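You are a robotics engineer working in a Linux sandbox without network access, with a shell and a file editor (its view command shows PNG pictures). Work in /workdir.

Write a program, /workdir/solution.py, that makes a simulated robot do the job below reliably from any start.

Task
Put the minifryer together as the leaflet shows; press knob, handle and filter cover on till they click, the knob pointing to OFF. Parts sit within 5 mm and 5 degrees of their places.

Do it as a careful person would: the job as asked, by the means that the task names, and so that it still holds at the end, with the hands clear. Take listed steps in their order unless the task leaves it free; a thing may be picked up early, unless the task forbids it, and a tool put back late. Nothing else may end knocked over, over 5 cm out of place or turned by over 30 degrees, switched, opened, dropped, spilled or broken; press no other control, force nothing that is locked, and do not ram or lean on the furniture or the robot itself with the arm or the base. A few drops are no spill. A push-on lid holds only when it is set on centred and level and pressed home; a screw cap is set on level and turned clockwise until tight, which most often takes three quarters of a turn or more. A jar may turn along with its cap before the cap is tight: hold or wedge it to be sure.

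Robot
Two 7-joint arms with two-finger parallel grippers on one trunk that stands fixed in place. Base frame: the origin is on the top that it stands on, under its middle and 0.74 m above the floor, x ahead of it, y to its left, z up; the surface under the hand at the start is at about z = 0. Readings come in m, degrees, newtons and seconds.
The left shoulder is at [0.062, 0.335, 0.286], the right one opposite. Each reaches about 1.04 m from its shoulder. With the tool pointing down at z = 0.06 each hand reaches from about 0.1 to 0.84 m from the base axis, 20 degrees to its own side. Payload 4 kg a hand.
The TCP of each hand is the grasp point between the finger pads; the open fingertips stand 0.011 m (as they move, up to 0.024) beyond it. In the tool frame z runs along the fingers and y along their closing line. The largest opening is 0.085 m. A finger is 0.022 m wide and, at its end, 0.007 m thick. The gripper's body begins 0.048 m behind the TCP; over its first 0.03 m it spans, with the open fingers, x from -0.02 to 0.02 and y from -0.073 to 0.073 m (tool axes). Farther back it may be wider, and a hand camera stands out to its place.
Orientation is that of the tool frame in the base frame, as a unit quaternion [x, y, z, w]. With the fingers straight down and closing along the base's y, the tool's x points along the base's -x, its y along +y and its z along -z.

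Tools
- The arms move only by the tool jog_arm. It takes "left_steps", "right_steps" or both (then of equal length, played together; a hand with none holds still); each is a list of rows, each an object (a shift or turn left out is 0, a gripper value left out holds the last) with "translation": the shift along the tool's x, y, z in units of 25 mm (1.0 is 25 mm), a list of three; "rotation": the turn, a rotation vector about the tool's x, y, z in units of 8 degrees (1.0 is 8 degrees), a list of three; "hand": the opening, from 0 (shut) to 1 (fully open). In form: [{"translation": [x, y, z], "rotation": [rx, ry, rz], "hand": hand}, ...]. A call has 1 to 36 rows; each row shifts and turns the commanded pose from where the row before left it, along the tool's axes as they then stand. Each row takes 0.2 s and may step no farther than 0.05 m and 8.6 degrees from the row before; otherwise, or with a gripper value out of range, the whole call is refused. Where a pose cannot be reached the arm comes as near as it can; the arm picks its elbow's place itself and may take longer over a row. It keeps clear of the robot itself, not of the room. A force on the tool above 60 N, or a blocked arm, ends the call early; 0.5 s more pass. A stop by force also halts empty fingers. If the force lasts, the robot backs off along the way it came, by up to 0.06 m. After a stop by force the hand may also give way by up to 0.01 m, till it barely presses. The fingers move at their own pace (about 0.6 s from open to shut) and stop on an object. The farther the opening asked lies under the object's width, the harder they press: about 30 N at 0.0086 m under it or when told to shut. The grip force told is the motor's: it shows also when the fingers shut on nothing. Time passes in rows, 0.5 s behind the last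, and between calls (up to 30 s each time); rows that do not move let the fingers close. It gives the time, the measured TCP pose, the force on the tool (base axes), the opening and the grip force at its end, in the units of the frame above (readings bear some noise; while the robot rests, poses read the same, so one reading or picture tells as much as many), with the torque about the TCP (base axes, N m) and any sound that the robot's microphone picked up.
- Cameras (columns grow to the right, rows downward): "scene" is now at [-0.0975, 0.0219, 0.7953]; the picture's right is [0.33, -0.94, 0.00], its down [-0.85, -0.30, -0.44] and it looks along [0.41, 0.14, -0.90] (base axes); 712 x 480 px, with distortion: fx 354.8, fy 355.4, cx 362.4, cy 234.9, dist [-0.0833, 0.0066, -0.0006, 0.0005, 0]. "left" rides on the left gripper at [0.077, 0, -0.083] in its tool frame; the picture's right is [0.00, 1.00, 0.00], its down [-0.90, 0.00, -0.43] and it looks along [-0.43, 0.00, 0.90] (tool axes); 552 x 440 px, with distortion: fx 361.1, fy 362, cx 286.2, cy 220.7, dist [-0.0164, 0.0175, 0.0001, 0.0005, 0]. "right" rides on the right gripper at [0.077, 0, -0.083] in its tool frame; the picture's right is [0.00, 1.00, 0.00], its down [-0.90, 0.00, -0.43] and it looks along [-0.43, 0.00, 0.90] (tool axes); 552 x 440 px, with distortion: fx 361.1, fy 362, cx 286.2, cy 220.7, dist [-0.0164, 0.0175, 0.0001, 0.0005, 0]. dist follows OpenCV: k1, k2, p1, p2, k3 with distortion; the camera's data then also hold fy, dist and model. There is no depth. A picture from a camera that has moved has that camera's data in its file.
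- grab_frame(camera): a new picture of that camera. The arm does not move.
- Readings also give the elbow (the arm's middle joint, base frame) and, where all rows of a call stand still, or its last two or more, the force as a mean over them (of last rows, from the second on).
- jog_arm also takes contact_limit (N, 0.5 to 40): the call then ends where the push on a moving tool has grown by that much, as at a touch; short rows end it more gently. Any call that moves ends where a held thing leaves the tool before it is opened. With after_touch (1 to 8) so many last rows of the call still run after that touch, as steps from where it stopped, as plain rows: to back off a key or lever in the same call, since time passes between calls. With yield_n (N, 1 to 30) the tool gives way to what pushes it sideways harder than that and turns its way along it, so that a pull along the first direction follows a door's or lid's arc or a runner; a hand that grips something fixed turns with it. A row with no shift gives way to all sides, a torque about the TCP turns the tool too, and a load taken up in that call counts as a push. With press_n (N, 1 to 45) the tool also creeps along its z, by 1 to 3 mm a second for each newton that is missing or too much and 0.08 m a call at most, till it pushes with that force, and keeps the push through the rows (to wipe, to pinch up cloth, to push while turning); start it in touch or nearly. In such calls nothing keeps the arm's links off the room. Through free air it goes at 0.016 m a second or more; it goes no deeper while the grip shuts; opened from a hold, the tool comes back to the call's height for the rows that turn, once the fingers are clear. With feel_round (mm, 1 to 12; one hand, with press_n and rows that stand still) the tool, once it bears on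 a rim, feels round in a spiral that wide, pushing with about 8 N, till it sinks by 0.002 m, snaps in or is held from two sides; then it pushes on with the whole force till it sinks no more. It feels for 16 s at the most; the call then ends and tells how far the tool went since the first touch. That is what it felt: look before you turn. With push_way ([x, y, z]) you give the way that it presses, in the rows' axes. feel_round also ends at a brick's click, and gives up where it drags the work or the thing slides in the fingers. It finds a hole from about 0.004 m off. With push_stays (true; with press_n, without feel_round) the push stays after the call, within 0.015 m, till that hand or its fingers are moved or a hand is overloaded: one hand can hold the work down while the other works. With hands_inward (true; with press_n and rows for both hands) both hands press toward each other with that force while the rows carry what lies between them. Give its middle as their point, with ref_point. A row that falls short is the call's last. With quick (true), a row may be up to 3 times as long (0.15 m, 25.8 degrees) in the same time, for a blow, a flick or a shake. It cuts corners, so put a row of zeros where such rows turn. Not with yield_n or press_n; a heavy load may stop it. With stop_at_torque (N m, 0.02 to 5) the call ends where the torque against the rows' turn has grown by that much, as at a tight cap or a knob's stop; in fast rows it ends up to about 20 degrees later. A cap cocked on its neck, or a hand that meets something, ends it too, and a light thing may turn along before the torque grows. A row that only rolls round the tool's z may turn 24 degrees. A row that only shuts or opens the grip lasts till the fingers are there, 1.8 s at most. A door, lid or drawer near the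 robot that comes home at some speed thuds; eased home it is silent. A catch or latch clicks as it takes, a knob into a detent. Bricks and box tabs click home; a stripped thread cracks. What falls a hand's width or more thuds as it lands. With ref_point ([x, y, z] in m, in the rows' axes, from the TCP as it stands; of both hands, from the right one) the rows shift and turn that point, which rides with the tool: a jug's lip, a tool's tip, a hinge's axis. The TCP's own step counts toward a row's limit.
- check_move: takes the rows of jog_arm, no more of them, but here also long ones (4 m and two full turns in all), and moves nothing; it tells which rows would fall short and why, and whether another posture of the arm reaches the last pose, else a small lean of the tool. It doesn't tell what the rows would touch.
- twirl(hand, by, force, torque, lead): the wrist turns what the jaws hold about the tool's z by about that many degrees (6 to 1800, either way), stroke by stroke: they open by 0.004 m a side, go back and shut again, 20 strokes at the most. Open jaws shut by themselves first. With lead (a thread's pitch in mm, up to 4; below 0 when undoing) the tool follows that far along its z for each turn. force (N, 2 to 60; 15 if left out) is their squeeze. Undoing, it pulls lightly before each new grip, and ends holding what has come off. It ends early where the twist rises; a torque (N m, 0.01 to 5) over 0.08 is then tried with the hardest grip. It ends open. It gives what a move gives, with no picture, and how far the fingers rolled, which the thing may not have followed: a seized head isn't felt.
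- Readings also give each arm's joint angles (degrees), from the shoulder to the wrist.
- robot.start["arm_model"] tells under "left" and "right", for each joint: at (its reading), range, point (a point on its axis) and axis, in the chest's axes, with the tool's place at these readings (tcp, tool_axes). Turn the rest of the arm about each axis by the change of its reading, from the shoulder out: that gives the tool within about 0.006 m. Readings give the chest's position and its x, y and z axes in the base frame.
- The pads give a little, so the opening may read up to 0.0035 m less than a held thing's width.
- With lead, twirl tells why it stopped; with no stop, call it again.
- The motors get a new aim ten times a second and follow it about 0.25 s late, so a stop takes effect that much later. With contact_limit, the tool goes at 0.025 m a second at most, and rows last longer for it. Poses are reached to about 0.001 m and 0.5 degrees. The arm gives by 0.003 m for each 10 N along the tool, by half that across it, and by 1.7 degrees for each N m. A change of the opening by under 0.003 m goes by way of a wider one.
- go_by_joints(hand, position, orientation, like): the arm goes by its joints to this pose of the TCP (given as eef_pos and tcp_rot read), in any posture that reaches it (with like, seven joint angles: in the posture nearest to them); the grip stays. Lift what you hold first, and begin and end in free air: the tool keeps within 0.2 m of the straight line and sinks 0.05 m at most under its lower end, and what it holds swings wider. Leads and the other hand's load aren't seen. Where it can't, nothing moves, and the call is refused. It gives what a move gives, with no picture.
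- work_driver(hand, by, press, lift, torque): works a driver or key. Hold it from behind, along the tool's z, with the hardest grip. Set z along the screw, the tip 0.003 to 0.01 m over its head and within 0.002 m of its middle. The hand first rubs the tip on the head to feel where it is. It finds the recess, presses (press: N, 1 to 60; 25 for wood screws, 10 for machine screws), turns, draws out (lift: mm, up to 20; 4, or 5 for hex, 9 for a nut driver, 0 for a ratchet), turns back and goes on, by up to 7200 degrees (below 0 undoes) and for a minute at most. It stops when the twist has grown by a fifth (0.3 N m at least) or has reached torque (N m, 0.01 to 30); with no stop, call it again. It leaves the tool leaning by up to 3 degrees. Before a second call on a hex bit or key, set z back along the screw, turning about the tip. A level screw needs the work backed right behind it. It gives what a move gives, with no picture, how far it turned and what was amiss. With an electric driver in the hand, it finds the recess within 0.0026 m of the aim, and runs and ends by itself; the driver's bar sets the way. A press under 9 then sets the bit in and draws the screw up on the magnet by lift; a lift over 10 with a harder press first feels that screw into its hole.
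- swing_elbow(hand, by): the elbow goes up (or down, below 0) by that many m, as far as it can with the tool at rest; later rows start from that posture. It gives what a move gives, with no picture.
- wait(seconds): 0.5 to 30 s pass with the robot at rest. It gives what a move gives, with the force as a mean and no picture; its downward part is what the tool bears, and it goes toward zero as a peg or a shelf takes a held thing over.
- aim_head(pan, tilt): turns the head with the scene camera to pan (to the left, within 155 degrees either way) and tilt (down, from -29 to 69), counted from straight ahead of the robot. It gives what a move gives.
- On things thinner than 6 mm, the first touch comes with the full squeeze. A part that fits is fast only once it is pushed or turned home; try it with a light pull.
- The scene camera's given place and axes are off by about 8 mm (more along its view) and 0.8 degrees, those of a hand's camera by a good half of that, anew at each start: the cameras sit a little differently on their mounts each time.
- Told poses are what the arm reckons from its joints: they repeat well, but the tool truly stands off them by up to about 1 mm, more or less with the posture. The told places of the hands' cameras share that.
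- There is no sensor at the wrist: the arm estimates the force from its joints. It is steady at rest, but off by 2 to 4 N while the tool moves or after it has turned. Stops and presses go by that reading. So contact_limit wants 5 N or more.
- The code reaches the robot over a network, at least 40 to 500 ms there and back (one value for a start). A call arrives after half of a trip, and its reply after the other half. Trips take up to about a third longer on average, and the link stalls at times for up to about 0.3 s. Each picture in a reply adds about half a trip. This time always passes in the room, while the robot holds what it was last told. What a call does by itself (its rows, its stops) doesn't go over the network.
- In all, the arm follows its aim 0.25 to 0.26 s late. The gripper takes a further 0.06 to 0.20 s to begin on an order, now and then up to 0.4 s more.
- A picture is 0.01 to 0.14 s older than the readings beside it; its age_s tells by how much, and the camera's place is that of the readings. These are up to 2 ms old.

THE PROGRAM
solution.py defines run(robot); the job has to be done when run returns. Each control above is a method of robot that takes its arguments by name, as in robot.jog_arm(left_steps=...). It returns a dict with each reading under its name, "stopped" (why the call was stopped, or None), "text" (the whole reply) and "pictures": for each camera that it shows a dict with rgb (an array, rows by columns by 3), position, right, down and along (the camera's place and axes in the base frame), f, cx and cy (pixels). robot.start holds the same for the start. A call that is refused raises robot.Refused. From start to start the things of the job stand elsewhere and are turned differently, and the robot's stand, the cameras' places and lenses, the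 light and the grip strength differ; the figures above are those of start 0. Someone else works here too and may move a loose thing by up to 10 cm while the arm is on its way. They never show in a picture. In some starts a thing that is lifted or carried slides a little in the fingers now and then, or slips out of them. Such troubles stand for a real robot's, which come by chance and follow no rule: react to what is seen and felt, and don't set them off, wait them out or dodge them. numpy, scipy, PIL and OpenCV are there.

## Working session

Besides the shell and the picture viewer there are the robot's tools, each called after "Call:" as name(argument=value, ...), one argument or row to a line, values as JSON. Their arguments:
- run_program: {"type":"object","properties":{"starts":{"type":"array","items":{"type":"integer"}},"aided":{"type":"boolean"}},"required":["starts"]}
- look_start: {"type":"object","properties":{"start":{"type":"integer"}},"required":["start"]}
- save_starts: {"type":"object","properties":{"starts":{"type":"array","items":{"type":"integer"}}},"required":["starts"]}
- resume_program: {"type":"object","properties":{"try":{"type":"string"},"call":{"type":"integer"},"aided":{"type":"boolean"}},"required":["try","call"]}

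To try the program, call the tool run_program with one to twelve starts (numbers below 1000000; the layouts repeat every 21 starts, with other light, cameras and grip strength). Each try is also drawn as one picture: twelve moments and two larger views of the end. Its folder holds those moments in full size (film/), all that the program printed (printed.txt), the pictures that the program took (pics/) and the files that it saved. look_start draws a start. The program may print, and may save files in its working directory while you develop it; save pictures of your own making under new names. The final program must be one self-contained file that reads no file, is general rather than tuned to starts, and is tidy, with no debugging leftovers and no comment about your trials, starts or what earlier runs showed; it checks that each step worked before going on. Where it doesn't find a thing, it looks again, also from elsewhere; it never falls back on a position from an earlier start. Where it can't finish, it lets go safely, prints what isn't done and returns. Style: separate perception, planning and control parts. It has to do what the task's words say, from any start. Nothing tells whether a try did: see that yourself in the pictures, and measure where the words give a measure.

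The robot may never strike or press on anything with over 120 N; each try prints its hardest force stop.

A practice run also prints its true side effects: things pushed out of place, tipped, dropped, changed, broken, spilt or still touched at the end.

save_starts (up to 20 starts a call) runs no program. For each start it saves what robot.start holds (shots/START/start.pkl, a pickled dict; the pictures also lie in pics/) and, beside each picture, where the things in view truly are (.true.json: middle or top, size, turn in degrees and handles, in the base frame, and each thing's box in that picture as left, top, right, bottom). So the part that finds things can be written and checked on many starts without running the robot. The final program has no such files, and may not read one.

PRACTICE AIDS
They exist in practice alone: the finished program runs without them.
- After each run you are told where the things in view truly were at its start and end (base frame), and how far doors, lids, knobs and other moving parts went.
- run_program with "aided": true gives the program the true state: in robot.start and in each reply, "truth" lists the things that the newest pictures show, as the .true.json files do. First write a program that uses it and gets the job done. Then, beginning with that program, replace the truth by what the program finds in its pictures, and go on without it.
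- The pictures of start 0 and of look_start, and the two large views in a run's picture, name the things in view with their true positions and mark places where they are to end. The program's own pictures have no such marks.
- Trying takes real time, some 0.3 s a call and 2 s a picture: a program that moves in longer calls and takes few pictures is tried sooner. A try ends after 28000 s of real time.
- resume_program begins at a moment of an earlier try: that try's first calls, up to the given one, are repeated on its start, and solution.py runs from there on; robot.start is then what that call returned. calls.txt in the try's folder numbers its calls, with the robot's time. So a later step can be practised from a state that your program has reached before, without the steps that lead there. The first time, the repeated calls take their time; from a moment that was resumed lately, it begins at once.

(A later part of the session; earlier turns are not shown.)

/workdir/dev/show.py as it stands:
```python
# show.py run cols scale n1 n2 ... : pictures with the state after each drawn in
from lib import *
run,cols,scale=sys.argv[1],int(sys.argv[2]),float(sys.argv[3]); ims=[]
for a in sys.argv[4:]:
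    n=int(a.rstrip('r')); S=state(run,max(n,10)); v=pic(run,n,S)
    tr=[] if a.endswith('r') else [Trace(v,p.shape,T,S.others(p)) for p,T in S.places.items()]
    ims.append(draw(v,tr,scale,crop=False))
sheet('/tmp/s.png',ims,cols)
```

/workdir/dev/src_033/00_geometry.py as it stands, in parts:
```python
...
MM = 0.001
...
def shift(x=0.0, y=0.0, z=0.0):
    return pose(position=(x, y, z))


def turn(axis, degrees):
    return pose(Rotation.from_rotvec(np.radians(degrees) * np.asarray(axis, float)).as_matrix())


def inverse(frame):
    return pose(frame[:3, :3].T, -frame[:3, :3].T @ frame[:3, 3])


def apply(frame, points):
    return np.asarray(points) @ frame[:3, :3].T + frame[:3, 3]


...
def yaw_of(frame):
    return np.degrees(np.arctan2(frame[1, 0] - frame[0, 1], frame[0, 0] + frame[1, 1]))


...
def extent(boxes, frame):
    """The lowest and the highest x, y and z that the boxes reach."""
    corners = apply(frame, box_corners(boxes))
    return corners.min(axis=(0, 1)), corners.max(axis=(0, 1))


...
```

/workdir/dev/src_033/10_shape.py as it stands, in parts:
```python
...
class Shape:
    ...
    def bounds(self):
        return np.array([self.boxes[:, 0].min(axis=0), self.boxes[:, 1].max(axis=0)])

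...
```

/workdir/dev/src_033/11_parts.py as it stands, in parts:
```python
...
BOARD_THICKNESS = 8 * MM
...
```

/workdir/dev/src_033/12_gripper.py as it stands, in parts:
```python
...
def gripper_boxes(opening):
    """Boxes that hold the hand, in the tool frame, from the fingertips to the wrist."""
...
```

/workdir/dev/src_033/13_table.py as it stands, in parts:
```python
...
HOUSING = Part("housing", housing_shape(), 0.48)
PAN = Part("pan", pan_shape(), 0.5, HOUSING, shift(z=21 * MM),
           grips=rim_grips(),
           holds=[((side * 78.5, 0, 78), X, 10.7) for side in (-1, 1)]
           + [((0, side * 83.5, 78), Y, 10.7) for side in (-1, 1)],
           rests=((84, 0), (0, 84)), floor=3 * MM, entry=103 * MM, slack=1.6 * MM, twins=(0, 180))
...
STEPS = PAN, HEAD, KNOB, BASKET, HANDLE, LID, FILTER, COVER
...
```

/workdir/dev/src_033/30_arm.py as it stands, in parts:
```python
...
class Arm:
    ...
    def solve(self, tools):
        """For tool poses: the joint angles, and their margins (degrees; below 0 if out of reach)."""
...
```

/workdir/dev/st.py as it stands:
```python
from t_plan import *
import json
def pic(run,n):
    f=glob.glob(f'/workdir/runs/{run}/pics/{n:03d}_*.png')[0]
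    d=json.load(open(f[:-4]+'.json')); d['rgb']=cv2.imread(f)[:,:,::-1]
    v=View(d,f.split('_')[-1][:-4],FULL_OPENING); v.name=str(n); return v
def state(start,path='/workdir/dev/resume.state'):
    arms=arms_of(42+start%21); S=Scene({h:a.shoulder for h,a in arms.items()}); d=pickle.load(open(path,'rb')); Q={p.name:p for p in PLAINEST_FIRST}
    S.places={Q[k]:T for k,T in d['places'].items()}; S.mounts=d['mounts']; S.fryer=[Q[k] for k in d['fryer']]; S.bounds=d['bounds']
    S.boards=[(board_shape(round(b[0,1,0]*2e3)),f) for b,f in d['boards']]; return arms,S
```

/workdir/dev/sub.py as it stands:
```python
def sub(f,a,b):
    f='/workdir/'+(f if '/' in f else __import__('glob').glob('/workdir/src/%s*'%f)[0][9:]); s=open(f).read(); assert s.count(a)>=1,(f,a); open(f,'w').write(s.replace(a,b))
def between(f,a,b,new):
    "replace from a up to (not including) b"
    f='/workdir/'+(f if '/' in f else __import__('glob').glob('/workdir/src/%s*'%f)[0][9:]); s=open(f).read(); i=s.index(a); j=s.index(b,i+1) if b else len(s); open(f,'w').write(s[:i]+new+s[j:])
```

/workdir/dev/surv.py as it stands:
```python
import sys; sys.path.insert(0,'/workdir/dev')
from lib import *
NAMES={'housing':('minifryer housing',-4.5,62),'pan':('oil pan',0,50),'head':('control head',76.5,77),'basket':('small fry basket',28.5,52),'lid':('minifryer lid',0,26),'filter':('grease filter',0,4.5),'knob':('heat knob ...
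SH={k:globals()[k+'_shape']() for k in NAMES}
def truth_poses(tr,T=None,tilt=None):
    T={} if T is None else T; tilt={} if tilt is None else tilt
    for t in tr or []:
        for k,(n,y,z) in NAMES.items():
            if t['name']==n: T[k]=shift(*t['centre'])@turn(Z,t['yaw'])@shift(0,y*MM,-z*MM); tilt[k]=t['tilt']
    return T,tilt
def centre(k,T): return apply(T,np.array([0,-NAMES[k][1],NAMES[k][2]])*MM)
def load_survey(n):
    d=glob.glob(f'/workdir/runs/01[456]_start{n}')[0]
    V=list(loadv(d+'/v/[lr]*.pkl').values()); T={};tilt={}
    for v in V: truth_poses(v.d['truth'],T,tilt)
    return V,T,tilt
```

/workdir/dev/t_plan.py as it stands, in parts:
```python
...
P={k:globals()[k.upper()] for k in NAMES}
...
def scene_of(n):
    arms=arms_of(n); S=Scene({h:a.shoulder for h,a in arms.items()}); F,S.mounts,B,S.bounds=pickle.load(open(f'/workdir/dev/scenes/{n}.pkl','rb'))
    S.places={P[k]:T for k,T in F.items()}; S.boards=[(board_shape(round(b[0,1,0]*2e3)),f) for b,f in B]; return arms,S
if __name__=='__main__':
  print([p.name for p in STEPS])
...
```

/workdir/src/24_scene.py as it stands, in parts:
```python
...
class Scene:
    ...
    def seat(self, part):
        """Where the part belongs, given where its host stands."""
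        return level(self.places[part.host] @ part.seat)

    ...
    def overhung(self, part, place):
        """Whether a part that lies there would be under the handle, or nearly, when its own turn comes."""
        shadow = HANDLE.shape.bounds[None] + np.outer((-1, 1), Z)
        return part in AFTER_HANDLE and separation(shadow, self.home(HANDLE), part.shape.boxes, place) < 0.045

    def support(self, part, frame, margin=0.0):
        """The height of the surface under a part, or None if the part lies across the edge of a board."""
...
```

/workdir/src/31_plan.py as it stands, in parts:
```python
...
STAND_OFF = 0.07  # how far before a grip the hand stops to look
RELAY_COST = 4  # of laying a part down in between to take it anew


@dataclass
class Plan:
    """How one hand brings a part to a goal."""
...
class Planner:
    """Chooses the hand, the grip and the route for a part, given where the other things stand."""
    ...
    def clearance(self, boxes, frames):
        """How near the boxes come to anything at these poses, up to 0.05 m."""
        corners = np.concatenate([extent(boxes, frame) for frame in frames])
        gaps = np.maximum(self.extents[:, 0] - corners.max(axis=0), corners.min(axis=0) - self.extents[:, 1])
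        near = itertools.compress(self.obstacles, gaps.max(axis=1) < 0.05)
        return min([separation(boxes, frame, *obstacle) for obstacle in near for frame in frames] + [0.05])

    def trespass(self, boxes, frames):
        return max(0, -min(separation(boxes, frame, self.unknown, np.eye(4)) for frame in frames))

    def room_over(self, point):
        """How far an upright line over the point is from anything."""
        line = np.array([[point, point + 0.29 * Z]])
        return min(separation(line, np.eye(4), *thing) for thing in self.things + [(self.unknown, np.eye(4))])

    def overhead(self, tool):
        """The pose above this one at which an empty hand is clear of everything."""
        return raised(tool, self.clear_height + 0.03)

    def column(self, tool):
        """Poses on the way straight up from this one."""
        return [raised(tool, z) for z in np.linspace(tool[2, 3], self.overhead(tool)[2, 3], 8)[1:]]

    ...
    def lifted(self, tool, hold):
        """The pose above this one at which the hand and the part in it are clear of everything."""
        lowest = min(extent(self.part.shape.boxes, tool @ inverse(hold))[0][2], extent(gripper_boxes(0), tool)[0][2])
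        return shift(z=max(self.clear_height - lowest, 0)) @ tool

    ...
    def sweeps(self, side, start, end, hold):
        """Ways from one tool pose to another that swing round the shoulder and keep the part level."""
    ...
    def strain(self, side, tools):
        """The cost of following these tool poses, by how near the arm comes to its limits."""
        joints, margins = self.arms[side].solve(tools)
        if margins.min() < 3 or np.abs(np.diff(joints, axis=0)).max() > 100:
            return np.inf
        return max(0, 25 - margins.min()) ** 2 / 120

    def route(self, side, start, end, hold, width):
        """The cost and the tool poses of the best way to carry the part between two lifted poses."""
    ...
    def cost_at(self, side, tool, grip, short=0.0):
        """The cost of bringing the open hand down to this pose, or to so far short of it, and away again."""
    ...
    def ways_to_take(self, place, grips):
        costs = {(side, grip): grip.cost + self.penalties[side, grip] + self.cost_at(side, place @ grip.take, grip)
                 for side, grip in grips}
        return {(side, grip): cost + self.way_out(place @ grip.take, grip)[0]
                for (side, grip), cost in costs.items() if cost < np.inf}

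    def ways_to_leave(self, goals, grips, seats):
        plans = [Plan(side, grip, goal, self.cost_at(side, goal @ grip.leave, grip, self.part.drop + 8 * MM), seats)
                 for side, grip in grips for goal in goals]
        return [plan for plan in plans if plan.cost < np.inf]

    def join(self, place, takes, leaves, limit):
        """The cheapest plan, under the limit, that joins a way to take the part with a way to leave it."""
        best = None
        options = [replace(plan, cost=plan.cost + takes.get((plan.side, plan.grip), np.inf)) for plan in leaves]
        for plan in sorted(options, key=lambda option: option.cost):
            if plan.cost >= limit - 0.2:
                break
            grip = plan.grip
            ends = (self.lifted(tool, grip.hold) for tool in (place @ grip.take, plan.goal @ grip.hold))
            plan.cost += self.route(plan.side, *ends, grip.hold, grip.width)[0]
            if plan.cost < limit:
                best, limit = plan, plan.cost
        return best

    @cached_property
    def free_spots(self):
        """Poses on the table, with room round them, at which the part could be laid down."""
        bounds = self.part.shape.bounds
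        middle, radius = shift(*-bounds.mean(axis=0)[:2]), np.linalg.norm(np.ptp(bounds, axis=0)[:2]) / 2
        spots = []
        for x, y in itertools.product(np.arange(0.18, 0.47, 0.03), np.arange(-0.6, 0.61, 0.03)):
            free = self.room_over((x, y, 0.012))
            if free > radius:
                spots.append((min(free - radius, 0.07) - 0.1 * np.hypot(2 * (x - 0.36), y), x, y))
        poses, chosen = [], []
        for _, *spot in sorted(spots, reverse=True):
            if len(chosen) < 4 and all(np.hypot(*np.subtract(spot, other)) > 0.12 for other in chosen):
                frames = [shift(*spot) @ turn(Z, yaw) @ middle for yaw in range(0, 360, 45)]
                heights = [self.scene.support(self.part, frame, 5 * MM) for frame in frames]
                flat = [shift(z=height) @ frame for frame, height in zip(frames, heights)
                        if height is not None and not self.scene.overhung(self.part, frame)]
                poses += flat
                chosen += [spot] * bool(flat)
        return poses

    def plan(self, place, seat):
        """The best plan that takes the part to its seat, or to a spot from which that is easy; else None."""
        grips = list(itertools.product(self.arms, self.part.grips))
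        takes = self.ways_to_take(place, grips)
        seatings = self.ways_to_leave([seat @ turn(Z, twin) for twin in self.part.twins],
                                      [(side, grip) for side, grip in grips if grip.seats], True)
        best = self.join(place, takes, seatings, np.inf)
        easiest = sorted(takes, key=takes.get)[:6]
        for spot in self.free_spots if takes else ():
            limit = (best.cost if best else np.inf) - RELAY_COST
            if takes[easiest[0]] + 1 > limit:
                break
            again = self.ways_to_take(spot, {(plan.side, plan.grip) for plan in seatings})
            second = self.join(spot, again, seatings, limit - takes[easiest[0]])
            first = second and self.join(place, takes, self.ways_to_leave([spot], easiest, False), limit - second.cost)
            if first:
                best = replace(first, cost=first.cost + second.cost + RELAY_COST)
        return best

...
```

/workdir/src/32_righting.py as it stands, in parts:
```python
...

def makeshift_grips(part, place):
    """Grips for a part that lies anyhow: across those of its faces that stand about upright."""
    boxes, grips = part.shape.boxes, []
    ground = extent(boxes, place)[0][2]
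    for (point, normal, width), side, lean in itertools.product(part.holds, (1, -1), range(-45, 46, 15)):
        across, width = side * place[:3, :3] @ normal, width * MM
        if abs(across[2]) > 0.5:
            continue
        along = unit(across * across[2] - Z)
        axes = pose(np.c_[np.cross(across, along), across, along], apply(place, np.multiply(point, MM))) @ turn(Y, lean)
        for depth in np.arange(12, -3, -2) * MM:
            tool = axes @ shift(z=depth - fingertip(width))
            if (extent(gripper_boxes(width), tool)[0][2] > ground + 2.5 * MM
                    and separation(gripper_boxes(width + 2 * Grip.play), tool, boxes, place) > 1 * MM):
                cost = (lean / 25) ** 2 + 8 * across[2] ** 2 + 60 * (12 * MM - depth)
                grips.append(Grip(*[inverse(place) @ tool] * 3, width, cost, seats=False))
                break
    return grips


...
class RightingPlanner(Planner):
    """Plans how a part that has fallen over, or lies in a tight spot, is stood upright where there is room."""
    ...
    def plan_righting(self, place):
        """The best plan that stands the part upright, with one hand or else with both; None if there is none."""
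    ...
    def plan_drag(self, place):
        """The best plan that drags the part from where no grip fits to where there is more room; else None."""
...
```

Call:
run_program(
  starts=[100,105,109,112],
  aided=true,
)

```text
start 100: the program ran to its end; ended at 1915 s after 770 calls; force stops 0; side effects: none; picture: runs/035_start100/film.png
truly, at the start (base frame, m): minifryer housing middle [0.383, 0.24, 0.062], turned -85.0 degrees; oil pan middle [0.189, 0.62, 0.058], turned -69.0 degrees; control head middle [0.534, -0.312, 0.082], turned -5.0 degrees; small fry basket middle [0.429, 0.508, 0.06], turned 178.0 degrees; minifryer lid middle [0.277, -0.01, 0.034], turned -177.0 degrees; grease filter middle [0.246, -0.139, 0.013], turned -2.0 degrees; heat knob middle [0.416, -0.18, 0.019], turned 44.0 degrees; basket handle middle [0.133, 0.187, 0.009], turned 145.0 degrees; filter cover middle [0.298, -0.329, 0.007], turned 158.0 degrees; minifryer leaflet middle [0.648, 0.229, 0.133], turned -91.0 degrees; blue prep board middle [0.365, -0.071, 0.004], turned -90.0 degrees
truly, at the end (base frame, m): minifryer housing middle [0.383, 0.239, 0.062], turned -85.0 degrees; oil pan middle [0.379, 0.238, 0.071], turned -85.0 degrees; control head middle [0.417, 0.242, 0.105], turned -85.0 degrees; small fry basket middle [0.345, 0.236, 0.087], turned -85.0 degrees; minifryer lid middle [0.379, 0.239, 0.14], turned -86.0 degrees; grease filter middle [0.431, 0.243, 0.145], turned 94.0 degrees; heat knob middle [0.491, 0.248, 0.187], turned -86.0 degrees; basket handle middle [0.23, 0.227, 0.136], turned -86.0 degrees; filter cover middle [0.383, 0.146, 0.036], turned -70.0 degrees
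Trying again: dropped on purpose: knob
Trying again: dropped on purpose: handle
Trying again: dropped on purpose: lid
Trying again: dropped on purpose: filter
Trying again: dropped on purpose: filter cover
Giving up: the filter cover is not to be seen
Not done: the filter cover is not in its place

start 105: the program ran to its end; ended at 2708 s after 922 calls; force stops 0; side effects: none; picture: runs/035_start105/film.png
truly, at the start (base frame, m): minifryer housing middle [0.4, 0.184, 0.062], turned -90.0 degrees; oil pan middle [0.184, 0.585, 0.058], turned 7.0 degrees; control head middle [0.561, -0.297, 0.084], turned 98.0 degrees; small fry basket middle [0.439, 0.491, 0.06], turned -175.0 degrees; minifryer lid middle [0.435, -0.051, 0.034], turned -90.0 degrees; grease filter middle [0.178, 0.018, 0.01], turned 14.0 degrees; heat knob middle [0.131, -0.146, 0.011], turned 107.0 degrees; basket handle middle [0.22, 0.214, 0.009], turned 25.0 degrees; filter cover middle [0.251, -0.292, 0.013], turned -171.0 degrees; minifryer leaflet middle [0.65, 0.193, 0.133], turned -89.0 degrees; blue prep board middle [0.365, -0.121, 0.004], turned -90.0 degrees
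truly, at the end (base frame, m): minifryer housing middle [0.4, 0.184, 0.062], turned -90.0 degrees; oil pan middle [0.397, 0.184, 0.071], turned 90.0 degrees; control head middle [0.434, 0.185, 0.105], turned -90.0 degrees; small fry basket middle [0.364, 0.185, 0.086], turned -90.0 degrees; minifryer lid middle [0.403, -0.035, 0.034], turned -101.0 degrees; grease filter middle [0.178, 0.015, 0.01], turned 10.0 degrees; heat knob middle [0.508, 0.185, 0.187], turned -90.0 degrees; basket handle middle [0.385, 0.209, 0.048], turned -90.0 degrees; filter cover middle [0.25, -0.297, 0.013], turned -171.0 degrees
Trying again: the control head is not seen in the fingers
Trying again: the right arm was stopped: stopped in row 11 (right hand): the held thing left the tool; the commanded pose is now the measured one
Trying again: the left arm fell short of its goal by 11 mm and 1 degrees
Trying again: dropped on purpose: handle
Trying again: no hand can bring the handle to its place
Trying again: no hand can bring the handle to its place
Trying again: the handle is not where it was
Trying again: no hand can bring the handle to its place
Trying again: no hand can bring the handle to its place
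Trying again: no hand can bring the handle to its place
Trying again: no hand can bring the handle to its place
Trying again: the handle is not where it was
Trying again: the handle is not where it was
Trying again: no hand can bring the handle to its place
Giving up: the handle could not be fitted
Not done: the handle is not in its place
Not done: the lid is not in its place
Not done: the filter is not in its place
Not done: the filter cover is not in its place

start 109: the program ran to its end; ended at 725 s after 249 calls; force stops 0; side effects: none; picture: runs/035_start109/film.png
truly, at the start (base frame, m): minifryer housing middle [0.195, 0.13, 0.062], turned 86.0 degrees; oil pan middle [0.2, 0.507, 0.058], turned 97.0 degrees; control head middle [0.461, -0.311, 0.085], turned -78.0 degrees; small fry basket middle [0.385, 0.37, 0.06], turned -177.0 degrees; minifryer lid middle [0.435, -0.101, 0.034], turned -90.0 degrees; grease filter middle [0.191, -0.218, 0.011], turned 98.0 degrees; heat knob middle [0.266, -0.245, 0.019], turned 160.0 degrees; basket handle middle [0.394, 0.141, 0.009], turned 178.0 degrees; filter cover middle [0.232, -0.071, 0.015], turned -36.0 degrees; blue prep board middle [0.365, -0.171, 0.004], turned -90.0 degrees; minifryer leaflet middle [0.648, 0.125, 0.133], turned -89.0 degrees
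truly, at the end (base frame, m): minifryer housing middle [0.195, 0.13, 0.062], turned 86.0 degrees; oil pan middle [0.191, 0.447, 0.058], turned 104.0 degrees; control head middle [0.461, -0.311, 0.085], turned -78.0 degrees; small fry basket middle [0.385, 0.37, 0.06], turned -177.0 degrees; minifryer lid middle [0.435, -0.101, 0.034], turned -90.0 degrees; grease filter middle [0.191, -0.218, 0.011], turned 98.0 degrees; heat knob middle [0.266, -0.245, 0.019], turned 160.0 degrees; basket handle middle [0.394, 0.141, 0.009], turned 178.0 degrees; filter cover middle [0.232, -0.071, 0.015], turned -36.0 degrees
Trying again: the left arm was stopped: stopped in row 17 (left hand): the held thing left the tool; the commanded pose is now the measured one
Trying again: the fingers missed the pan
Trying again: the fingers missed the pan
Trying again: the fingers missed the pan
Trying again: the fingers missed the pan
Trying again: the fingers missed the pan
Trying again: the fingers missed the pan
Trying again: the fingers missed the pan
Trying again: the fingers missed the pan
Trying again: the fingers missed the pan
Trying again: the fingers missed the pan
Trying again: the fingers missed the pan
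Giving up: the pan could not be fitted
Not done: the pan is not in its place
Not done: the control head is not in its place
Not done: the knob is not in its place
Not done: the basket is not in its place
Not done: the handle is not in its place
Not done: the lid is not in its place
Not done: the filter is not in its place
Not done: the filter cover is not in its place

start 112: the program ran to its end; ended at 3405 s after 1074 calls; force stops 0; side effects: none; picture: runs/035_start112/film.png
truly, at the start (base frame, m): minifryer housing middle [0.392, 0.118, 0.062], turned -95.0 degrees; oil pan middle [0.239, 0.54, 0.058], turned 109.0 degrees; control head middle [0.489, -0.317, 0.085], turned 12.0 degrees; small fry basket middle [0.447, 0.386, 0.06], turned -176.0 degrees; minifryer lid middle [0.435, -0.101, 0.034], turned -90.0 degrees; grease filter middle [0.29, -0.041, 0.013], turned 164.0 degrees; heat knob middle [0.355, -0.331, 0.019], turned 97.0 degrees; basket handle middle [0.202, 0.34, 0.017], turned 168.0 degrees; filter cover middle [0.159, 0.043, 0.007], turned 163.0 degrees; blue prep board middle [0.365, -0.171, 0.004], turned -90.0 degrees; minifryer leaflet middle [0.65, 0.145, 0.133], turned -90.0 degrees
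truly, at the end (base frame, m): minifryer housing middle [0.392, 0.118, 0.062], turned -95.0 degrees; oil pan middle [0.388, 0.117, 0.071], turned 85.0 degrees; control head middle [0.427, 0.115, 0.106], turned -95.0 degrees; small fry basket middle [0.351, 0.12, 0.087], turned -95.0 degrees; minifryer lid middle [0.435, -0.101, 0.034], turned -90.0 degrees; grease filter middle [0.29, -0.041, 0.013], turned 164.0 degrees; heat knob middle [0.502, 0.108, 0.186], turned -95.0 degrees; basket handle middle [0.374, 0.093, 0.048], turned -98.0 degrees; filter cover middle [0.159, 0.043, 0.007], turned 163.0 degrees
Trying again: the knob is not where it was
Trying again: the knob is not seen in the fingers
Trying again: dropped on purpose: handle
Trying again: no hand can bring the handle to its place
Trying again: the handle is not where it was
Trying again: no hand can bring the handle to its place
Trying again: the fingers missed the handle
Trying again: the fingers missed the handle
Trying again: the handle is not where it was
Trying again: no hand can bring the handle to its place
Trying again: the handle is not where it was
Giving up: the handle could not be fitted
Not done: the handle is not in its place
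Not done: the lid is not in its place
Not done: the filter is not in its place
Not done: the filter cover is not in its place
```

```bash
cd /workdir; for s in 109 100 105 112; do echo == $s; grep "PLAN\|SETBACK\|accept" runs/035_start$s/log.txt | sed 's/SETBACK/!/; s/the commanded pose.*//' | cut -c1-130 | awk 'f||/!/{f=1;print}' | head -$([ $s = 109 ] && echo 7 || echo 34) | cut -c8-; done
```

```text
== 109
! the left arm was stopped: stopped in row 17 (left hand): the held thing left the tool; 
  v15 accept pan False 0.73/1.9  err(0.1 0.5 0.1 yaw -0.3 tilt 5.0/5)
PLAN pan None
PLAN pan RIGHTING tilt 5 None
PLAN pan DRAG left lean 15 by [0.027 0.013]
! the fingers missed the pan
  v19 accept pan False 0.74/2.0  err(-0.0 0.3 -0.2 yaw -0.3 tilt 5.0/5)
== 100
! dropped on purpose: knob
  v43 accept knob False 0.76/2.0  err(-0.9 0.7 0.0 yaw -2.1 tilt 0.0/0)
PLAN knob left grip 6 lean 10 cost 1.1 seat
PLAN basket left grip 16 lean 0 cost 0.1 seat
PLAN handle right grip 16 lean 0 cost 0.3 seat
! dropped on purpose: handle
  v76 accept handle False 0.90/2.0  err(0.4 -0.9 -0.2 yaw 0.1 tilt 0.0/0)
PLAN handle None
PLAN handle RIGHTING tilt 0 None
PLAN handle DRAG left lean 15 by [-0.159 -0.013]
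  v81 accept handle False 0.87/2.0  err(-0.2 0.7 0.0 yaw 0.2 tilt 0.0/0)
PLAN handle right grip 47 lean 20 cost 7.4 RELAY
  v88 accept handle False 0.93/2.0  err(0.3 -1.0 -0.2 yaw -0.1 tilt 0.0/0)
PLAN handle left grip 16 lean 0 cost 0.2 seat
PLAN lid left grip 5 lean 0 cost 0.1 seat
! dropped on purpose: lid
  v135 accept lid False 0.80/5.4  err(-0.2 0.4 -1.2 yaw -0.3 tilt 10.7/11)
PLAN lid left grip 16 lean 0 cost 0.5 seat
PLAN filter left grip 16 lean 0 cost 0.1 seat
! dropped on purpose: filter
  v152 accept filter False 0.73/1.9  err(-0.6 1.0 -1.9 yaw 0.4 tilt 9.0/9)
PLAN filter left grip 36 lean 20 cost 7.8 seat
PLAN filter cover left grip 4 lean 10 cost 1.0 seat
! dropped on purpose: filter cover
== 105
! the control head is not seen in the fingers
  v29 accept control head False 0.72/2.0  err(1.2 0.4 -2.6 yaw -0.1 tilt 7.4/7)
PLAN control head right grip 6 lean 10 cost 0.8 seat
! the right arm was stopped: stopped in row 11 (right hand): the held thing left the tool; 
  v35 accept control head False 0.67/1.9  err(0.7 0.4 -1.2 yaw 179.7 tilt 92.2/93)
PLAN control head RIGHTING tilt 92 right w46 lean 45 cost 3.8 one
  v42 accept control head False 0.66/1.9  err(1.5 0.6 -1.0 yaw 0.3 tilt 0.0/0)
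PLAN control head right grip 7 lean 20 cost 2.7 seat
PLAN knob left grip 5 lean 0 cost 0.2 seat
! the left arm fell short of its goal by 11 mm and 1 degrees
  v58 accept knob False 0.74/1.9  err(-0.6 1.1 0.2 yaw 0.9 tilt 0.0/0)
PLAN knob left grip 4 lean 10 cost 0.7 seat
PLAN basket left grip 16 lean 0 cost 0.2 seat
PLAN handle right grip 16 lean 0 cost 0.1 seat
! dropped on purpose: handle
  v87 accept handle False 0.79/1.5  err(51.9 -98.0 -32.8 yaw -179.6 tilt 1.2/0)
PLAN handle None
PLAN handle RIGHTING tilt 1 None
PLAN handle DRAG None
! no hand can bring the handle to its place
  v121 accept handle False 0.84/3.1  err(-31.3 -95.7 -40.1 yaw -0.7 tilt 32.3/0)
PLAN handle RIGHTING tilt 32 None
PLAN handle DRAG None
! no hand can bring the handle to its place
  v123 accept handle False 0.77/1.9  err(-74.3 -213.2 -20.2 yaw -109.7 tilt 76.3/0)
PLAN handle RIGHTING tilt 76 left w18 lean 20 cost 5.2 PASS
! the handle is not where it was
  v128 accept handle False 0.90/1.4  err(-32.1 -95.6 -41.6 yaw -179.9 tilt 44.0/0)
PLAN handle RIGHTING tilt 44 None
PLAN handle DRAG None
! no hand can bring the handle to its place
  v142 accept handle False 0.87/2.1  err(16.5 -95.4 -40.7 yaw 0.1 tilt 35.3/0)
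PLAN handle RIGHTING tilt 35 None
PLAN handle DRAG None
== 112
! the knob is not where it was
  v41 accept knob False 0.75/2.0  err(-0.8 0.8 -0.1 yaw -1.2 tilt 0.0/0)
PLAN knob right grip 5 lean 0 cost 0.7 seat
! the knob is not seen in the fingers
  v48 accept knob False 0.76/2.0  err(-0.2 -0.4 0.1 yaw 0.8 tilt 0.0/0)
PLAN knob right grip 16 lean 0 cost 0.7 seat
PLAN basket left grip 16 lean 0 cost 0.1 seat
PLAN handle right grip 50 lean 10 cost 7.5 RELAY
  v75 accept handle False 0.93/1.9  err(0.5 -0.4 -0.1 yaw -0.2 tilt 0.0/0)
PLAN handle right grip 15 lean 10 cost 0.5 seat
! dropped on purpose: handle
  v94 accept handle False 0.73/1.4  err(26.5 -55.4 -29.7 yaw -175.6 tilt 77.2/0)
PLAN handle RIGHTING tilt 77 None
PLAN handle DRAG None
! no hand can bring the handle to its place
  v108 accept handle False 0.78/3.3  err(-3.5 -195.0 -23.0 yaw -81.6 tilt 75.7/0)
PLAN handle RIGHTING tilt 76 None
PLAN handle DRAG left lean 0 by [-0.127 -0.059]
! the handle is not where it was
  v134 accept handle False 0.84/2.2  err(-35.3 -42.4 -46.1 yaw -177.2 tilt 52.6/0)
PLAN handle RIGHTING tilt 53 None
PLAN handle DRAG None
! no hand can bring the handle to its place
  v150 accept handle False 0.88/3.8  err(20.7 -194.4 -23.3 yaw -82.1 tilt 80.2/0)
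PLAN handle RIGHTING tilt 80 None
PLAN handle DRAG left lean 0 by [-0.163 -0.076]
  v169 accept handle False 0.69/5.1  err(18.2 -193.4 -21.1 yaw -81.9 tilt 64.1/0)
PLAN handle RIGHTING tilt 64 None
PLAN handle DRAG left lean 0 by [-0.145 -0.068]
! the fingers missed the handle
  v185 accept handle False 0.67/3.7  err(17.7 -192.9 -20.6 yaw -81.5 tilt 60.0/0)
PLAN handle RIGHTING tilt 60 None
PLAN handle DRAG left lean 0 by [-0.145 -0.068]
! the fingers missed the handle
```

```bash
cd /workdir/dev; cat > tmp.py <<'EOF'
from st import *
arms,S=state(109,'/workdir/runs/035_start109/v/015.state'); p=PAN; T=S.places[p]
pl=RightingPlanner(arms,p,S,defaultdict(float)); print(arms['left'].shoulder,[(b.bounds[1],f[:2,3],yaw_of(f)) for b,f in S.boards])
takes=pl.ways_to_take(T,itertools.product(arms,p.grips)); print('takes',[(s,p.grips.index(g),round(c,1)) for (s,g),c in takes.items()],'spots',len(pl.free_spots))
print('makeshift',len(pl.ways_to_take(T,itertools.product(arms,makeshift_grips(p,T)))),len(makeshift_grips(p,T)))
for i,g in enumerate(p.grips):
    tool=T@g.take; near=tool@shift(z=-STAND_OFF); hand=gripper_boxes(g.width+2*g.play)
    print(i,tool[:3,3].round(2),[arms[s].solve([tool,near,pl.overhead(near)])[1].round() for s in arms],'clr %.0f %.0f'%(1e3*pl.clearance(hand,[tool,near]),1e3*pl.clearance(hand,pl.column(near))))
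EOF
python tmp.py; python show.py 035_start109 3 0.8 13 14 15
```

```text
[0.06   0.33   0.2859] [(array([0.165, 0.17 , 0.008]), array([ 0.36564422, -0.17122691]), np.float64(90.10471770832416)), (array([0.15 , 0.17 , 0.008]), array([0.36495165, 0.42577643]), np.float64(-89.87250585056213))]
takes [('left', 2, np.float64(5.7)), ('left', 4, np.float64(5.7)), ('left', 6, np.float64(1.2)), ('left', 7, np.float64(6.4)), ('left', 8, np.float64(3.1)), ('left', 9, np.float64(1.2)), ('left', 10, np.float64(3.1)), ('left', 11, np.float64(6.4)), ('left', 16, np.float64(0.0)), ('left', 17, np.float64(3.8)), ('left', 18, np.float64(0.0)), ('left', 19, np.float64(3.9)), ('left', 20, np.float64(8.9)), ('left', 22, np.float64(8.9)), ('right', 2, np.float64(3.1)), ('right', 3, 0.0), ('right', 4, np.float64(3.1)), ('right', 14, np.float64(0.1))] spots 0
makeshift 26 56
0 [0.21 0.37 0.1 ] [array([-42.,  -4.,  22.]), array([45., 48., 44.])] clr -14 -14
1 [0.2  0.37 0.1 ] [array([-92., -42., -11.]), array([34., 39., 45.])] clr -53 -53
2 [0.21 0.37 0.11] [array([ 7., 28., 26.]), array([31., 28., 22.])] clr 23 32
3 [0.21 0.37 0.1 ] [array([-42.,  -4.,  22.]), array([45., 49., 44.])] clr 28 28
4 [0.21 0.37 0.11] [array([ 7., 44., 50.]), array([31., 28., 22.])] clr 50 50
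5 [0.2  0.37 0.1 ] [array([-92., -42., -11.]), array([34., 39., 45.])] clr -21 -22
6 [0.17 0.52 0.1 ] [array([36., 52., 50.]), array([-12., -12., -12.])] clr 50 50
7 [0.17 0.52 0.1 ] [array([45., 52., 44.]), array([-12., -12., -12.])] clr 50 50
8 [0.16 0.52 0.1 ] [array([23., 51., 51.]), array([-12., -12., -12.])] clr 50 50
9 [0.17 0.52 0.1 ] [array([36., 52., 50.]), array([-12., -12., -12.])] clr 50 50
10 [0.16 0.52 0.1 ] [array([22., 51., 51.]), array([-12., -12., -12.])] clr 50 50
11 [0.17 0.52 0.1 ] [array([45., 51., 44.]), array([-12., -12., -12.])] clr 50 50
12 [0.21 0.37 0.08] [array([-59., -21.,  17.]), array([32., 30., 21.])] clr -21 -21
13 [0.21 0.37 0.08] [array([-60., -22.,   3.]), array([ 12.,  -2., -12.])] clr -22 -22
14 [0.21 0.37 0.08] [array([-59., -21.,  17.]), array([32., 30., 21.])] clr 22 22
15 [0.21 0.37 0.08] [array([-60., -22.,  17.]), array([ 12.,  -1., -12.])] clr 21 21
16 [0.27 0.47 0.09] [array([23., 40., 53.]), array([-12., -12., -12.])] clr 36 50
17 [0.27 0.47 0.09] [array([ 8., 32., 46.]), array([-12., -12., -12.])] clr 42 50
18 [0.27 0.47 0.09] [array([23., 40., 53.]), array([-12., -12., -12.])] clr 36 50
19 [0.27 0.47 0.09] [array([ 8., 32., 46.]), array([-12., -12., -12.])] clr 42 50
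20 [0.17 0.52 0.08] [array([15., 39., 54.]), array([-12., -12., -12.])] clr 49 50
21 [0.17 0.52 0.08] [array([-6., 20., 48.]), array([-12., -12., -12.])] clr 50 50
22 [0.17 0.52 0.08] [array([14., 39., 54.]), array([-12., -12., -12.])] clr 49 50
23 [0.17 0.52 0.08] [array([-7., 20., 48.]), array([-12., -12., -12.])] clr 50 50
24 [0.11 0.43 0.07] [array([-95., -45.,   3.]), array([-12., -12., -12.])] clr -22 -22
25 [0.11 0.43 0.07] [array([-83., -37.,  10.]), array([-12., -12., -12.])] clr -12 -12
26 [0.11 0.43 0.07] [array([-95., -45.,   3.]), array([-12., -12., -12.])] clr -54 -54
27 [0.11 0.43 0.07] [array([-83., -37.,  10.]), array([-12., -12., -12.])] clr -44 -44
```

View /tmp/s.png

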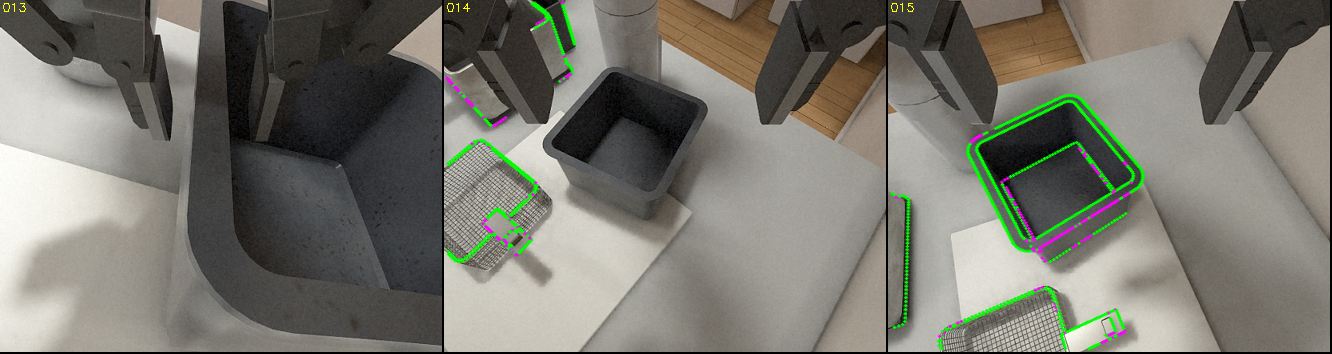

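```bash
cd /workdir/dev; cat > t_land.py <<'EOF'
# t_land.py first last [parts]: plausible landing places after a slip
from t_plan import *
def landing(seed,parts=STEPS):
    rng=np.random.default_rng(seed); n=42+seed%21; arms,S=scene_of(n); p=parts[(seed//21)%len(parts)]
    for q in STEPS[:STEPS.index(p)]: S.places[q]=S.seat(q); S.fryer.append(q)
    pl=RightingPlanner(arms,p,S,defaultdict(float)); mid=p.shape.bounds.mean(axis=0)*(1,1,0); a=apply(S.places[p],mid)[:2]
    for _ in range(3000):
        xy=a+rng.random()*(rng.random()<.4)*(S.places[HOUSING][:2,3]-a)+rng.normal(0,.05,2)
        T=shift(*xy)@turn(Z,yaw_of(S.places[p])+rng.normal(0,35))@shift(*-mid); h=S.support(p,T); T=shift(z=.008 if h is None else h)@T
        if pl.clearance(p.shape.boxes,[T])>0 and .05<xy[0]<.58 and pl.room_over((*xy,.02))>.005 and np.abs(apply(inverse(S.places[HOUSING]),(*xy,0))).max()>.09: break
    S.places[p]=T; lo,hi=extent(p.shape.boxes,T); S.bounds=np.minimum(S.bounds[0],lo),np.maximum(S.bounds[1],hi)
    return n,arms,S,p,T,xy
if __name__=='__main__':
  parts=[P[k] for k in sys.argv[3].split(',')] if len(sys.argv)>3 else STEPS
  for seed in range(int(sys.argv[1]),int(sys.argv[2])):
    n,arms,S,p,T,xy=landing(seed,parts); line='%d %s L%d (%.2f %.2f):'%(seed,p.name.split()[-1],n,*xy)
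    for k in range(3):
        S.places[p]=T; pl=RightingPlanner(arms,p,S,defaultdict(float)); r=pl.plan(T,S.seat(p))
        if r: line+=' c%.0f OK'%r.cost; break
        line+=' [takes %d spots %d]'%(len(pl.ways_to_take(T,itertools.product(arms,p.grips))),len(pl.free_spots))
        r=pl.plan_righting(T); line+=' right' if r else ''
        if not r: r=pl.plan_drag(T); line+=' drag' if r else ' NONE'
        if not r: break
        T=(r.then or r).goal
    print(line,flush=True)
EOF
cat > tmp.py <<'EOF'
from t_plan import *
for n in range(42,63):
    arms,S=scene_of(n); o=[]
    for p in STEPS:
        o.append(len(Planner(arms,p,S,defaultdict(float)).free_spots)); S.places[p]=S.seat(p); S.fryer.append(p)
    print(n,o,end=' ')
EOF
export OMP_NUM_THREADS=1 OPENBLAS_NUM_THREADS=1; python tmp.py; timeout 480 python t_land.py 0 168 > /tmp/t1.txt & timeout 480 python t_land.py 168 336 > /tmp/t2.txt; wait; echo; cat /tmp/t1.txt /tmp/t2.txt | wc -l; cat /tmp/t1.txt /tmp/t2.txt | grep takes | sort -k2,2
```

```text
42 [0, 4, 32, 6, 14, 8, 32, 24] 43 [0, 8, 28, 8, 26, 14, 26, 32] 44 [4, 10, 32, 8, 26, 10, 20, 22] 45 [0, 8, 32, 14, 20, 20, 32, 24] 46 [0, 0, 32, 6, 20, 16, 22, 26] 47 [0, 2, 32, 16, 20, 20, 28, 22] 48 [4, 4, 32, 8, 26, 16, 32, 22] 49 [0, 2, 32, 6, 20, 12, 32, 28] 50 [4, 2, 32, 6, 20, 12, 26, 22] 51 [4, 4, 28, 10, 26, 20, 32, 28] 52 [0, 2, 32, 4, 32, 16, 32, 32] 53 [0, 2, 22, 10, 26, 16, 32, 28] 54 [0, 8, 32, 8, 20, 16, 32, 24] 55 [4, 6, 32, 8, 20, 20, 28, 22] 56 [0, 2, 32, 4, 20, 12, 28, 26] 57 [0, 2, 32, 4, 24, 16, 24, 22] 58 [0, 2, 32, 4, 26, 8, 32, 22] 59 [0, 2, 32, 8, 20, 16, 26, 32] 60 [0, 4, 32, 8, 20, 8, 32, 28] 61 [0, 12, 32, 12, 26, 20, 26, 22] 62 [0, 0, 28, 4, 26, 16, 32, 22] 
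329
325 cover L52 (0.31 -0.28): [takes 0 spots 32] drag c2 OK
311 filter L59 (0.15 0.20): [takes 0 spots 26] right c0 OK
103 handle L61 (0.14 0.30): [takes 3 spots 26] right c2 OK
265 handle L55 (0.36 0.37): [takes 0 spots 20] drag c2 OK
267 handle L57 (0.38 0.32): [takes 0 spots 24] drag c5 OK
86 handle L44 (0.17 0.27): [takes 4 spots 26] right c1 OK
91 handle L49 (0.14 0.31): [takes 7 spots 20] right c1 OK
225 knob L57 (0.41 0.14): [takes 0 spots 32] drag c9 OK
47 knob L47 (0.07 -0.40): [takes 2 spots 32] drag c2 OK
```

```bash
cd /workdir/dev; cat > tmp.py <<'EOF'
from sub import *
between('31','    @cached_property\n    def free_spots','    def plan(self','''    @cached_property
    def free_spots(self):
        """Poses on the table, with room round them, at which the part could be laid down; flat ones if there are any."""
        bounds, spots = self.part.shape.bounds, []
        middle, radius = shift(*-bounds.mean(axis=0)[:2]), np.linalg.norm(np.ptp(bounds, axis=0)[:2]) / 2
        for x, y in itertools.product(np.arange(0.18, 0.47, 0.03), np.arange(-0.6, 0.61, 0.03)):
            free = self.room_over((x, y, 0.012))
            if free > radius:
                spots.append((min(free - radius, 0.07) - 0.1 * np.hypot(2 * (x - 0.36), y), x, y))
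        poses, chosen = [], []
        for uneven, (_, *spot) in itertools.product((False, True), sorted(spots, reverse=True)):
            if len(chosen) < 4 and all(np.hypot(*np.subtract(spot, other)) > 0.12 - 0.07 * uneven for other in chosen):
                frames = [shift(*spot) @ turn(Z, yaw) @ middle for yaw in range(0, 360, 45)]
                heights = [self.scene.support(self.part, frame, 5 * MM) for frame in frames]
                good = [shift(z=BOARD_THICKNESS if z is None else z) @ frame for frame, z in zip(frames, heights)
                        if (uneven or z is not None) and not self.scene.overhung(self.part, frame)]
                poses += good
                chosen += [spot] * bool(good)
        return poses

''')
between('31','    def ways_to_leave','    def join','''    def ways_to_leave(self, goals, grips, seats):
        extras = [UNEVEN_COST * (not seats and self.scene.support(self.part, goal, 5 * MM) is None) for goal in goals]
        short = self.part.drop + 8 * MM
        plans = [Plan(side, grip, goal, extra + self.cost_at(side, goal @ grip.leave, grip, short), seats)
                 for side, grip in grips for goal, extra in zip(goals, extras)]
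        return [plan for plan in plans if plan.cost < np.inf]

''')
sub('31','''to take it anew
''','''to take it anew
UNEVEN_COST = 6  # of laying it across the edge of a board
''')
sub('31','at which the part could be laid down; flat ones if there are any.','at which the part could be laid down; flat ones first.')
EOF
python tmp.py; cat > tmp.py <<'EOF'
from st import *
arms,S=state(109,'/workdir/runs/035_start109/v/015.state'); p=PAN; T=S.places[p]
pl=RightingPlanner(arms,p,S,defaultdict(float)); G=list(itertools.product(arms,p.grips)); seat=S.seat(p)
takes=pl.ways_to_take(T,G); L=pl.ways_to_leave([seat@turn(Z,t) for t in p.twins],[k for k in G if k[1].seats],True)
for r in L:
    g=r.grip; print(r.side,p.grips.index(g),round(r.cost,1),end=' ')
    if (r.side,g) in takes:
        ends=[pl.lifted(t,g.hold) for t in (T@g.take,r.goal@g.hold)]
        for tools in pl.sweeps(r.side,*ends,g.hold): print('[%.0f %.0f %.0f]'%(arms[r.side].solve(tools)[1].min(),1e3*pl.clearance(gripper_boxes(g.width),tools),1e3*pl.clearance(p.shape.boxes,[t@inverse(g.hold) for t in tools])),end='')
    print()
print({tuple(s[:2,3].round(2).tolist()) for s in pl.free_spots}); r=pl.plan(T,seat); print(r and (r.side,p.grips.index(r.grip),r.cost,r.goal[:3,3]))
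for n in range(42,63):
    arms,S=scene_of(n); o=[]
    for p in STEPS[:2]:
        o.append(len(Planner(arms,p,S,defaultdict(float)).free_spots)); S.places[p]=S.seat(p); S.fryer.append(p)
    print(n,o,end=' ')
EOF
python tmp.py
```

```text
left 0 1.2 
left 1 1.1 
left 1 1.2 
left 2 1.2 [20 48 4][20 48 4][20 48 4][20 48 4]
left 3 1.2 
left 4 1.2 [26 50 4][21 50 4][21 50 4][22 50 4]
left 5 2.4 
left 5 1.2 
left 6 1.2 [32 50 1][27 50 4][27 50 4][29 50 4]
left 7 1.2 [28 40 0][22 40 4][22 40 4][22 40 4]
left 7 1.1 [31 50 4][29 50 4][29 50 4][29 50 4]
left 8 1.2 [26 50 1][22 50 4][22 50 4][26 50 4]
left 9 1.2 [32 50 1][-3 50 4][20 50 4][29 50 4]
left 10 1.2 [26 50 1][2 50 4][22 50 4][26 50 4]
left 11 1.2 [28 40 0][-5 40 4][15 40 4][22 40 4]
left 11 2.4 [-0 44 4][-5 44 4][-3 44 4][-4 44 4]
right 0 1.1 
right 0 1.2 
right 1 1.2 
right 1 1.2 
right 2 1.1 [-12 9 4][-12 28 4][-12 28 4][-12 28 4]
right 2 1.2 [-12 48 -6][-12 48 4][-12 48 4][-12 48 4]
right 3 1.1 [-13 16 -57][3 27 4][3 27 4][3 27 4]
right 3 1.2 [25 44 -7][25 44 4][25 44 4][25 44 4]
right 4 1.6 [-18 -10 -56][-12 25 4][-12 25 4][-12 25 4]
right 4 1.2 [-12 50 -6][-12 50 4][-12 50 4][-12 50 4]
right 5 1.2 
right 5 1.2 
right 6 1.2 
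right 6 1.1 
right 7 1.2 
right 7 1.2 
right 8 1.2 
right 8 1.1 
right 9 1.2 
right 9 1.1 
right 10 1.2 
right 10 1.6 
right 11 1.2 
right 11 1.2 
{(0.24, 0.54), (0.18, 0.54)}
None
42 [32, 20] 43 [16, 16] 44 [28, 26] 45 [16, 16] 46 [16, 32] 47 [8, 26] 48 [4, 12] 49 [16, 26] 50 [12, 18] 51 [28, 20] 52 [32, 26] 53 [32, 26] 54 [16, 32] 55 [28, 14] 56 [24, 26] 57 [16, 26] 58 [32, 26] 59 [8, 26] 60 [32, 20] 61 [8, 20] 62 [16, 16] 
```

```bash
cd /workdir/dev; cat > tmp2.py <<'EOF'
from sub import *
between('31','    def route(','    def cost_at','''    def route(self, side, start, end, hold, width):
        """The cost and the tool poses of the best way to carry the part between two lifted poses."""
        hand, load, best = gripper_boxes(width), self.part.shape.boxes, (np.inf, None)
        least = np.clip(self.clearance(load, [start @ inverse(hold)]) - 1 * MM, -5 * MM, 12 * MM)
        for tools in self.sweeps(side, start, end, hold):
            cost = self.strain(side, tools) + 0.02 * len(tools)
            places = [tool @ inverse(hold) for tool in tools]
            cost += 100 * (self.trespass(hand, tools) + self.trespass(load, places) - self.trespass(load, places[:1]))
            if cost < best[0] and self.clearance(hand, tools) > 12 * MM and self.clearance(load, places) > least:
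                best = cost, tools
        return best[0] + 500 * (12 * MM - least), best[1]

''')
EOF
python tmp2.py; python tmp.py | tail -2 | head -1; python show.py 035_start105 4 0.75 86 87 ; cp /tmp/s.png /tmp/a.png; grep -n "dropped on purpose: filter cover" -A14 ../runs/035_start100/log.txt | grep find_fallen | cut -c1-150; grep find_fallen ../runs/035_start100/log.txt | tail -11 | cut -c1-110
```

```text
('right', 3, np.float64(5.954158194440458), array([0.19752447, 0.12755377, 0.02170253]))
323-1468.6   v169 find_fallen filter cover 0.74/0.9 at [0.671 0.043 0.034] tilt 82 0.74/0.9 0.72/1.0 0.67/1.0  
325-1498.8   v171 find_fallen filter cover 0.57/3.4 at [0.549 0.062 0.011] tilt 90 0.57/3.4 0.57/3.4 0.56/3.0  
327-1603.5   v181 find_fallen filter cover 0.55/2.0 at [ 0.32  -0.754  0.034] tilt 89 0.55/2.0 0.55/2.0 0.54/2.0  
329-1719.7   v191 find_fallen filter cover 0.51/1.0 at [0.438 0.252 0.128] tilt 2 0.51/1.0 0.51/1.0 0.51/4.1  
331-1840.0   v201 find_fallen filter cover 0.69/5.1 at [0.385 0.14  0.033] tilt 91 0.69/5.1 0.69/5.1 0.69/5.1  
333-1840.0   v201 find_fallen filter cover 0.60/0.7 at [0.328 0.177 0.02 ] tilt 38 0.61/1.6 0.61/1.6 0.60/0.7  
1468.6   v169 find_fallen filter cover 0.74/0.9 at [0.671 0.043 0.034] tilt 82 0.74/0.9 0.72/1.0 0.67/1.0  
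1498.8   v171 find_fallen filter cover 0.57/3.4 at [0.549 0.062 0.011] tilt 90 0.57/3.4 0.57/3.4 0.56/3.0  
1603.5   v181 find_fallen filter cover 0.55/2.0 at [ 0.32  -0.754  0.034] tilt 89 0.55/2.0 0.55/2.0 0.54/2.0  
1719.7   v191 find_fallen filter cover 0.51/1.0 at [0.438 0.252 0.128] tilt 2 0.51/1.0 0.51/1.0 0.51/4.1  
1840.0   v201 find_fallen filter cover 0.69/5.1 at [0.385 0.14  0.033] tilt 91 0.69/5.1 0.69/5.1 0.69/5.1  
1840.0   v201 find_fallen filter cover 0.60/0.7 at [0.328 0.177 0.02 ] tilt 38 0.61/1.6 0.61/1.6 0.60/0.7  
1879.3   v203 find_fallen filter cover 0.54/0.6 at [0.438 0.251 0.129] tilt 5 0.55/1.1 0.55/1.1 0.54/0.6  
1879.3   v203 find_fallen filter cover 0.77/1.0 at [ 0.6   -0.749  0.032] tilt 92 0.77/1.0 0.73/1.3 0.72/1.3  
1879.3   v203 find_fallen filter cover 0.79/1.0 at [ 0.613 -0.745  0.03 ] tilt 89 0.79/1.0 0.79/1.0 0.78/1.0  
1879.3   v203 find_fallen filter cover 0.77/1.0 at [ 0.6   -0.749  0.032] tilt 92 0.77/1.0 0.73/0.8 0.73/1.3  
1879.3   v203 find_fallen filter cover 0.79/1.0 at [ 0.613 -0.745  0.03 ] tilt 89 0.79/1.0 0.79/1.0 0.78/1.0  
```

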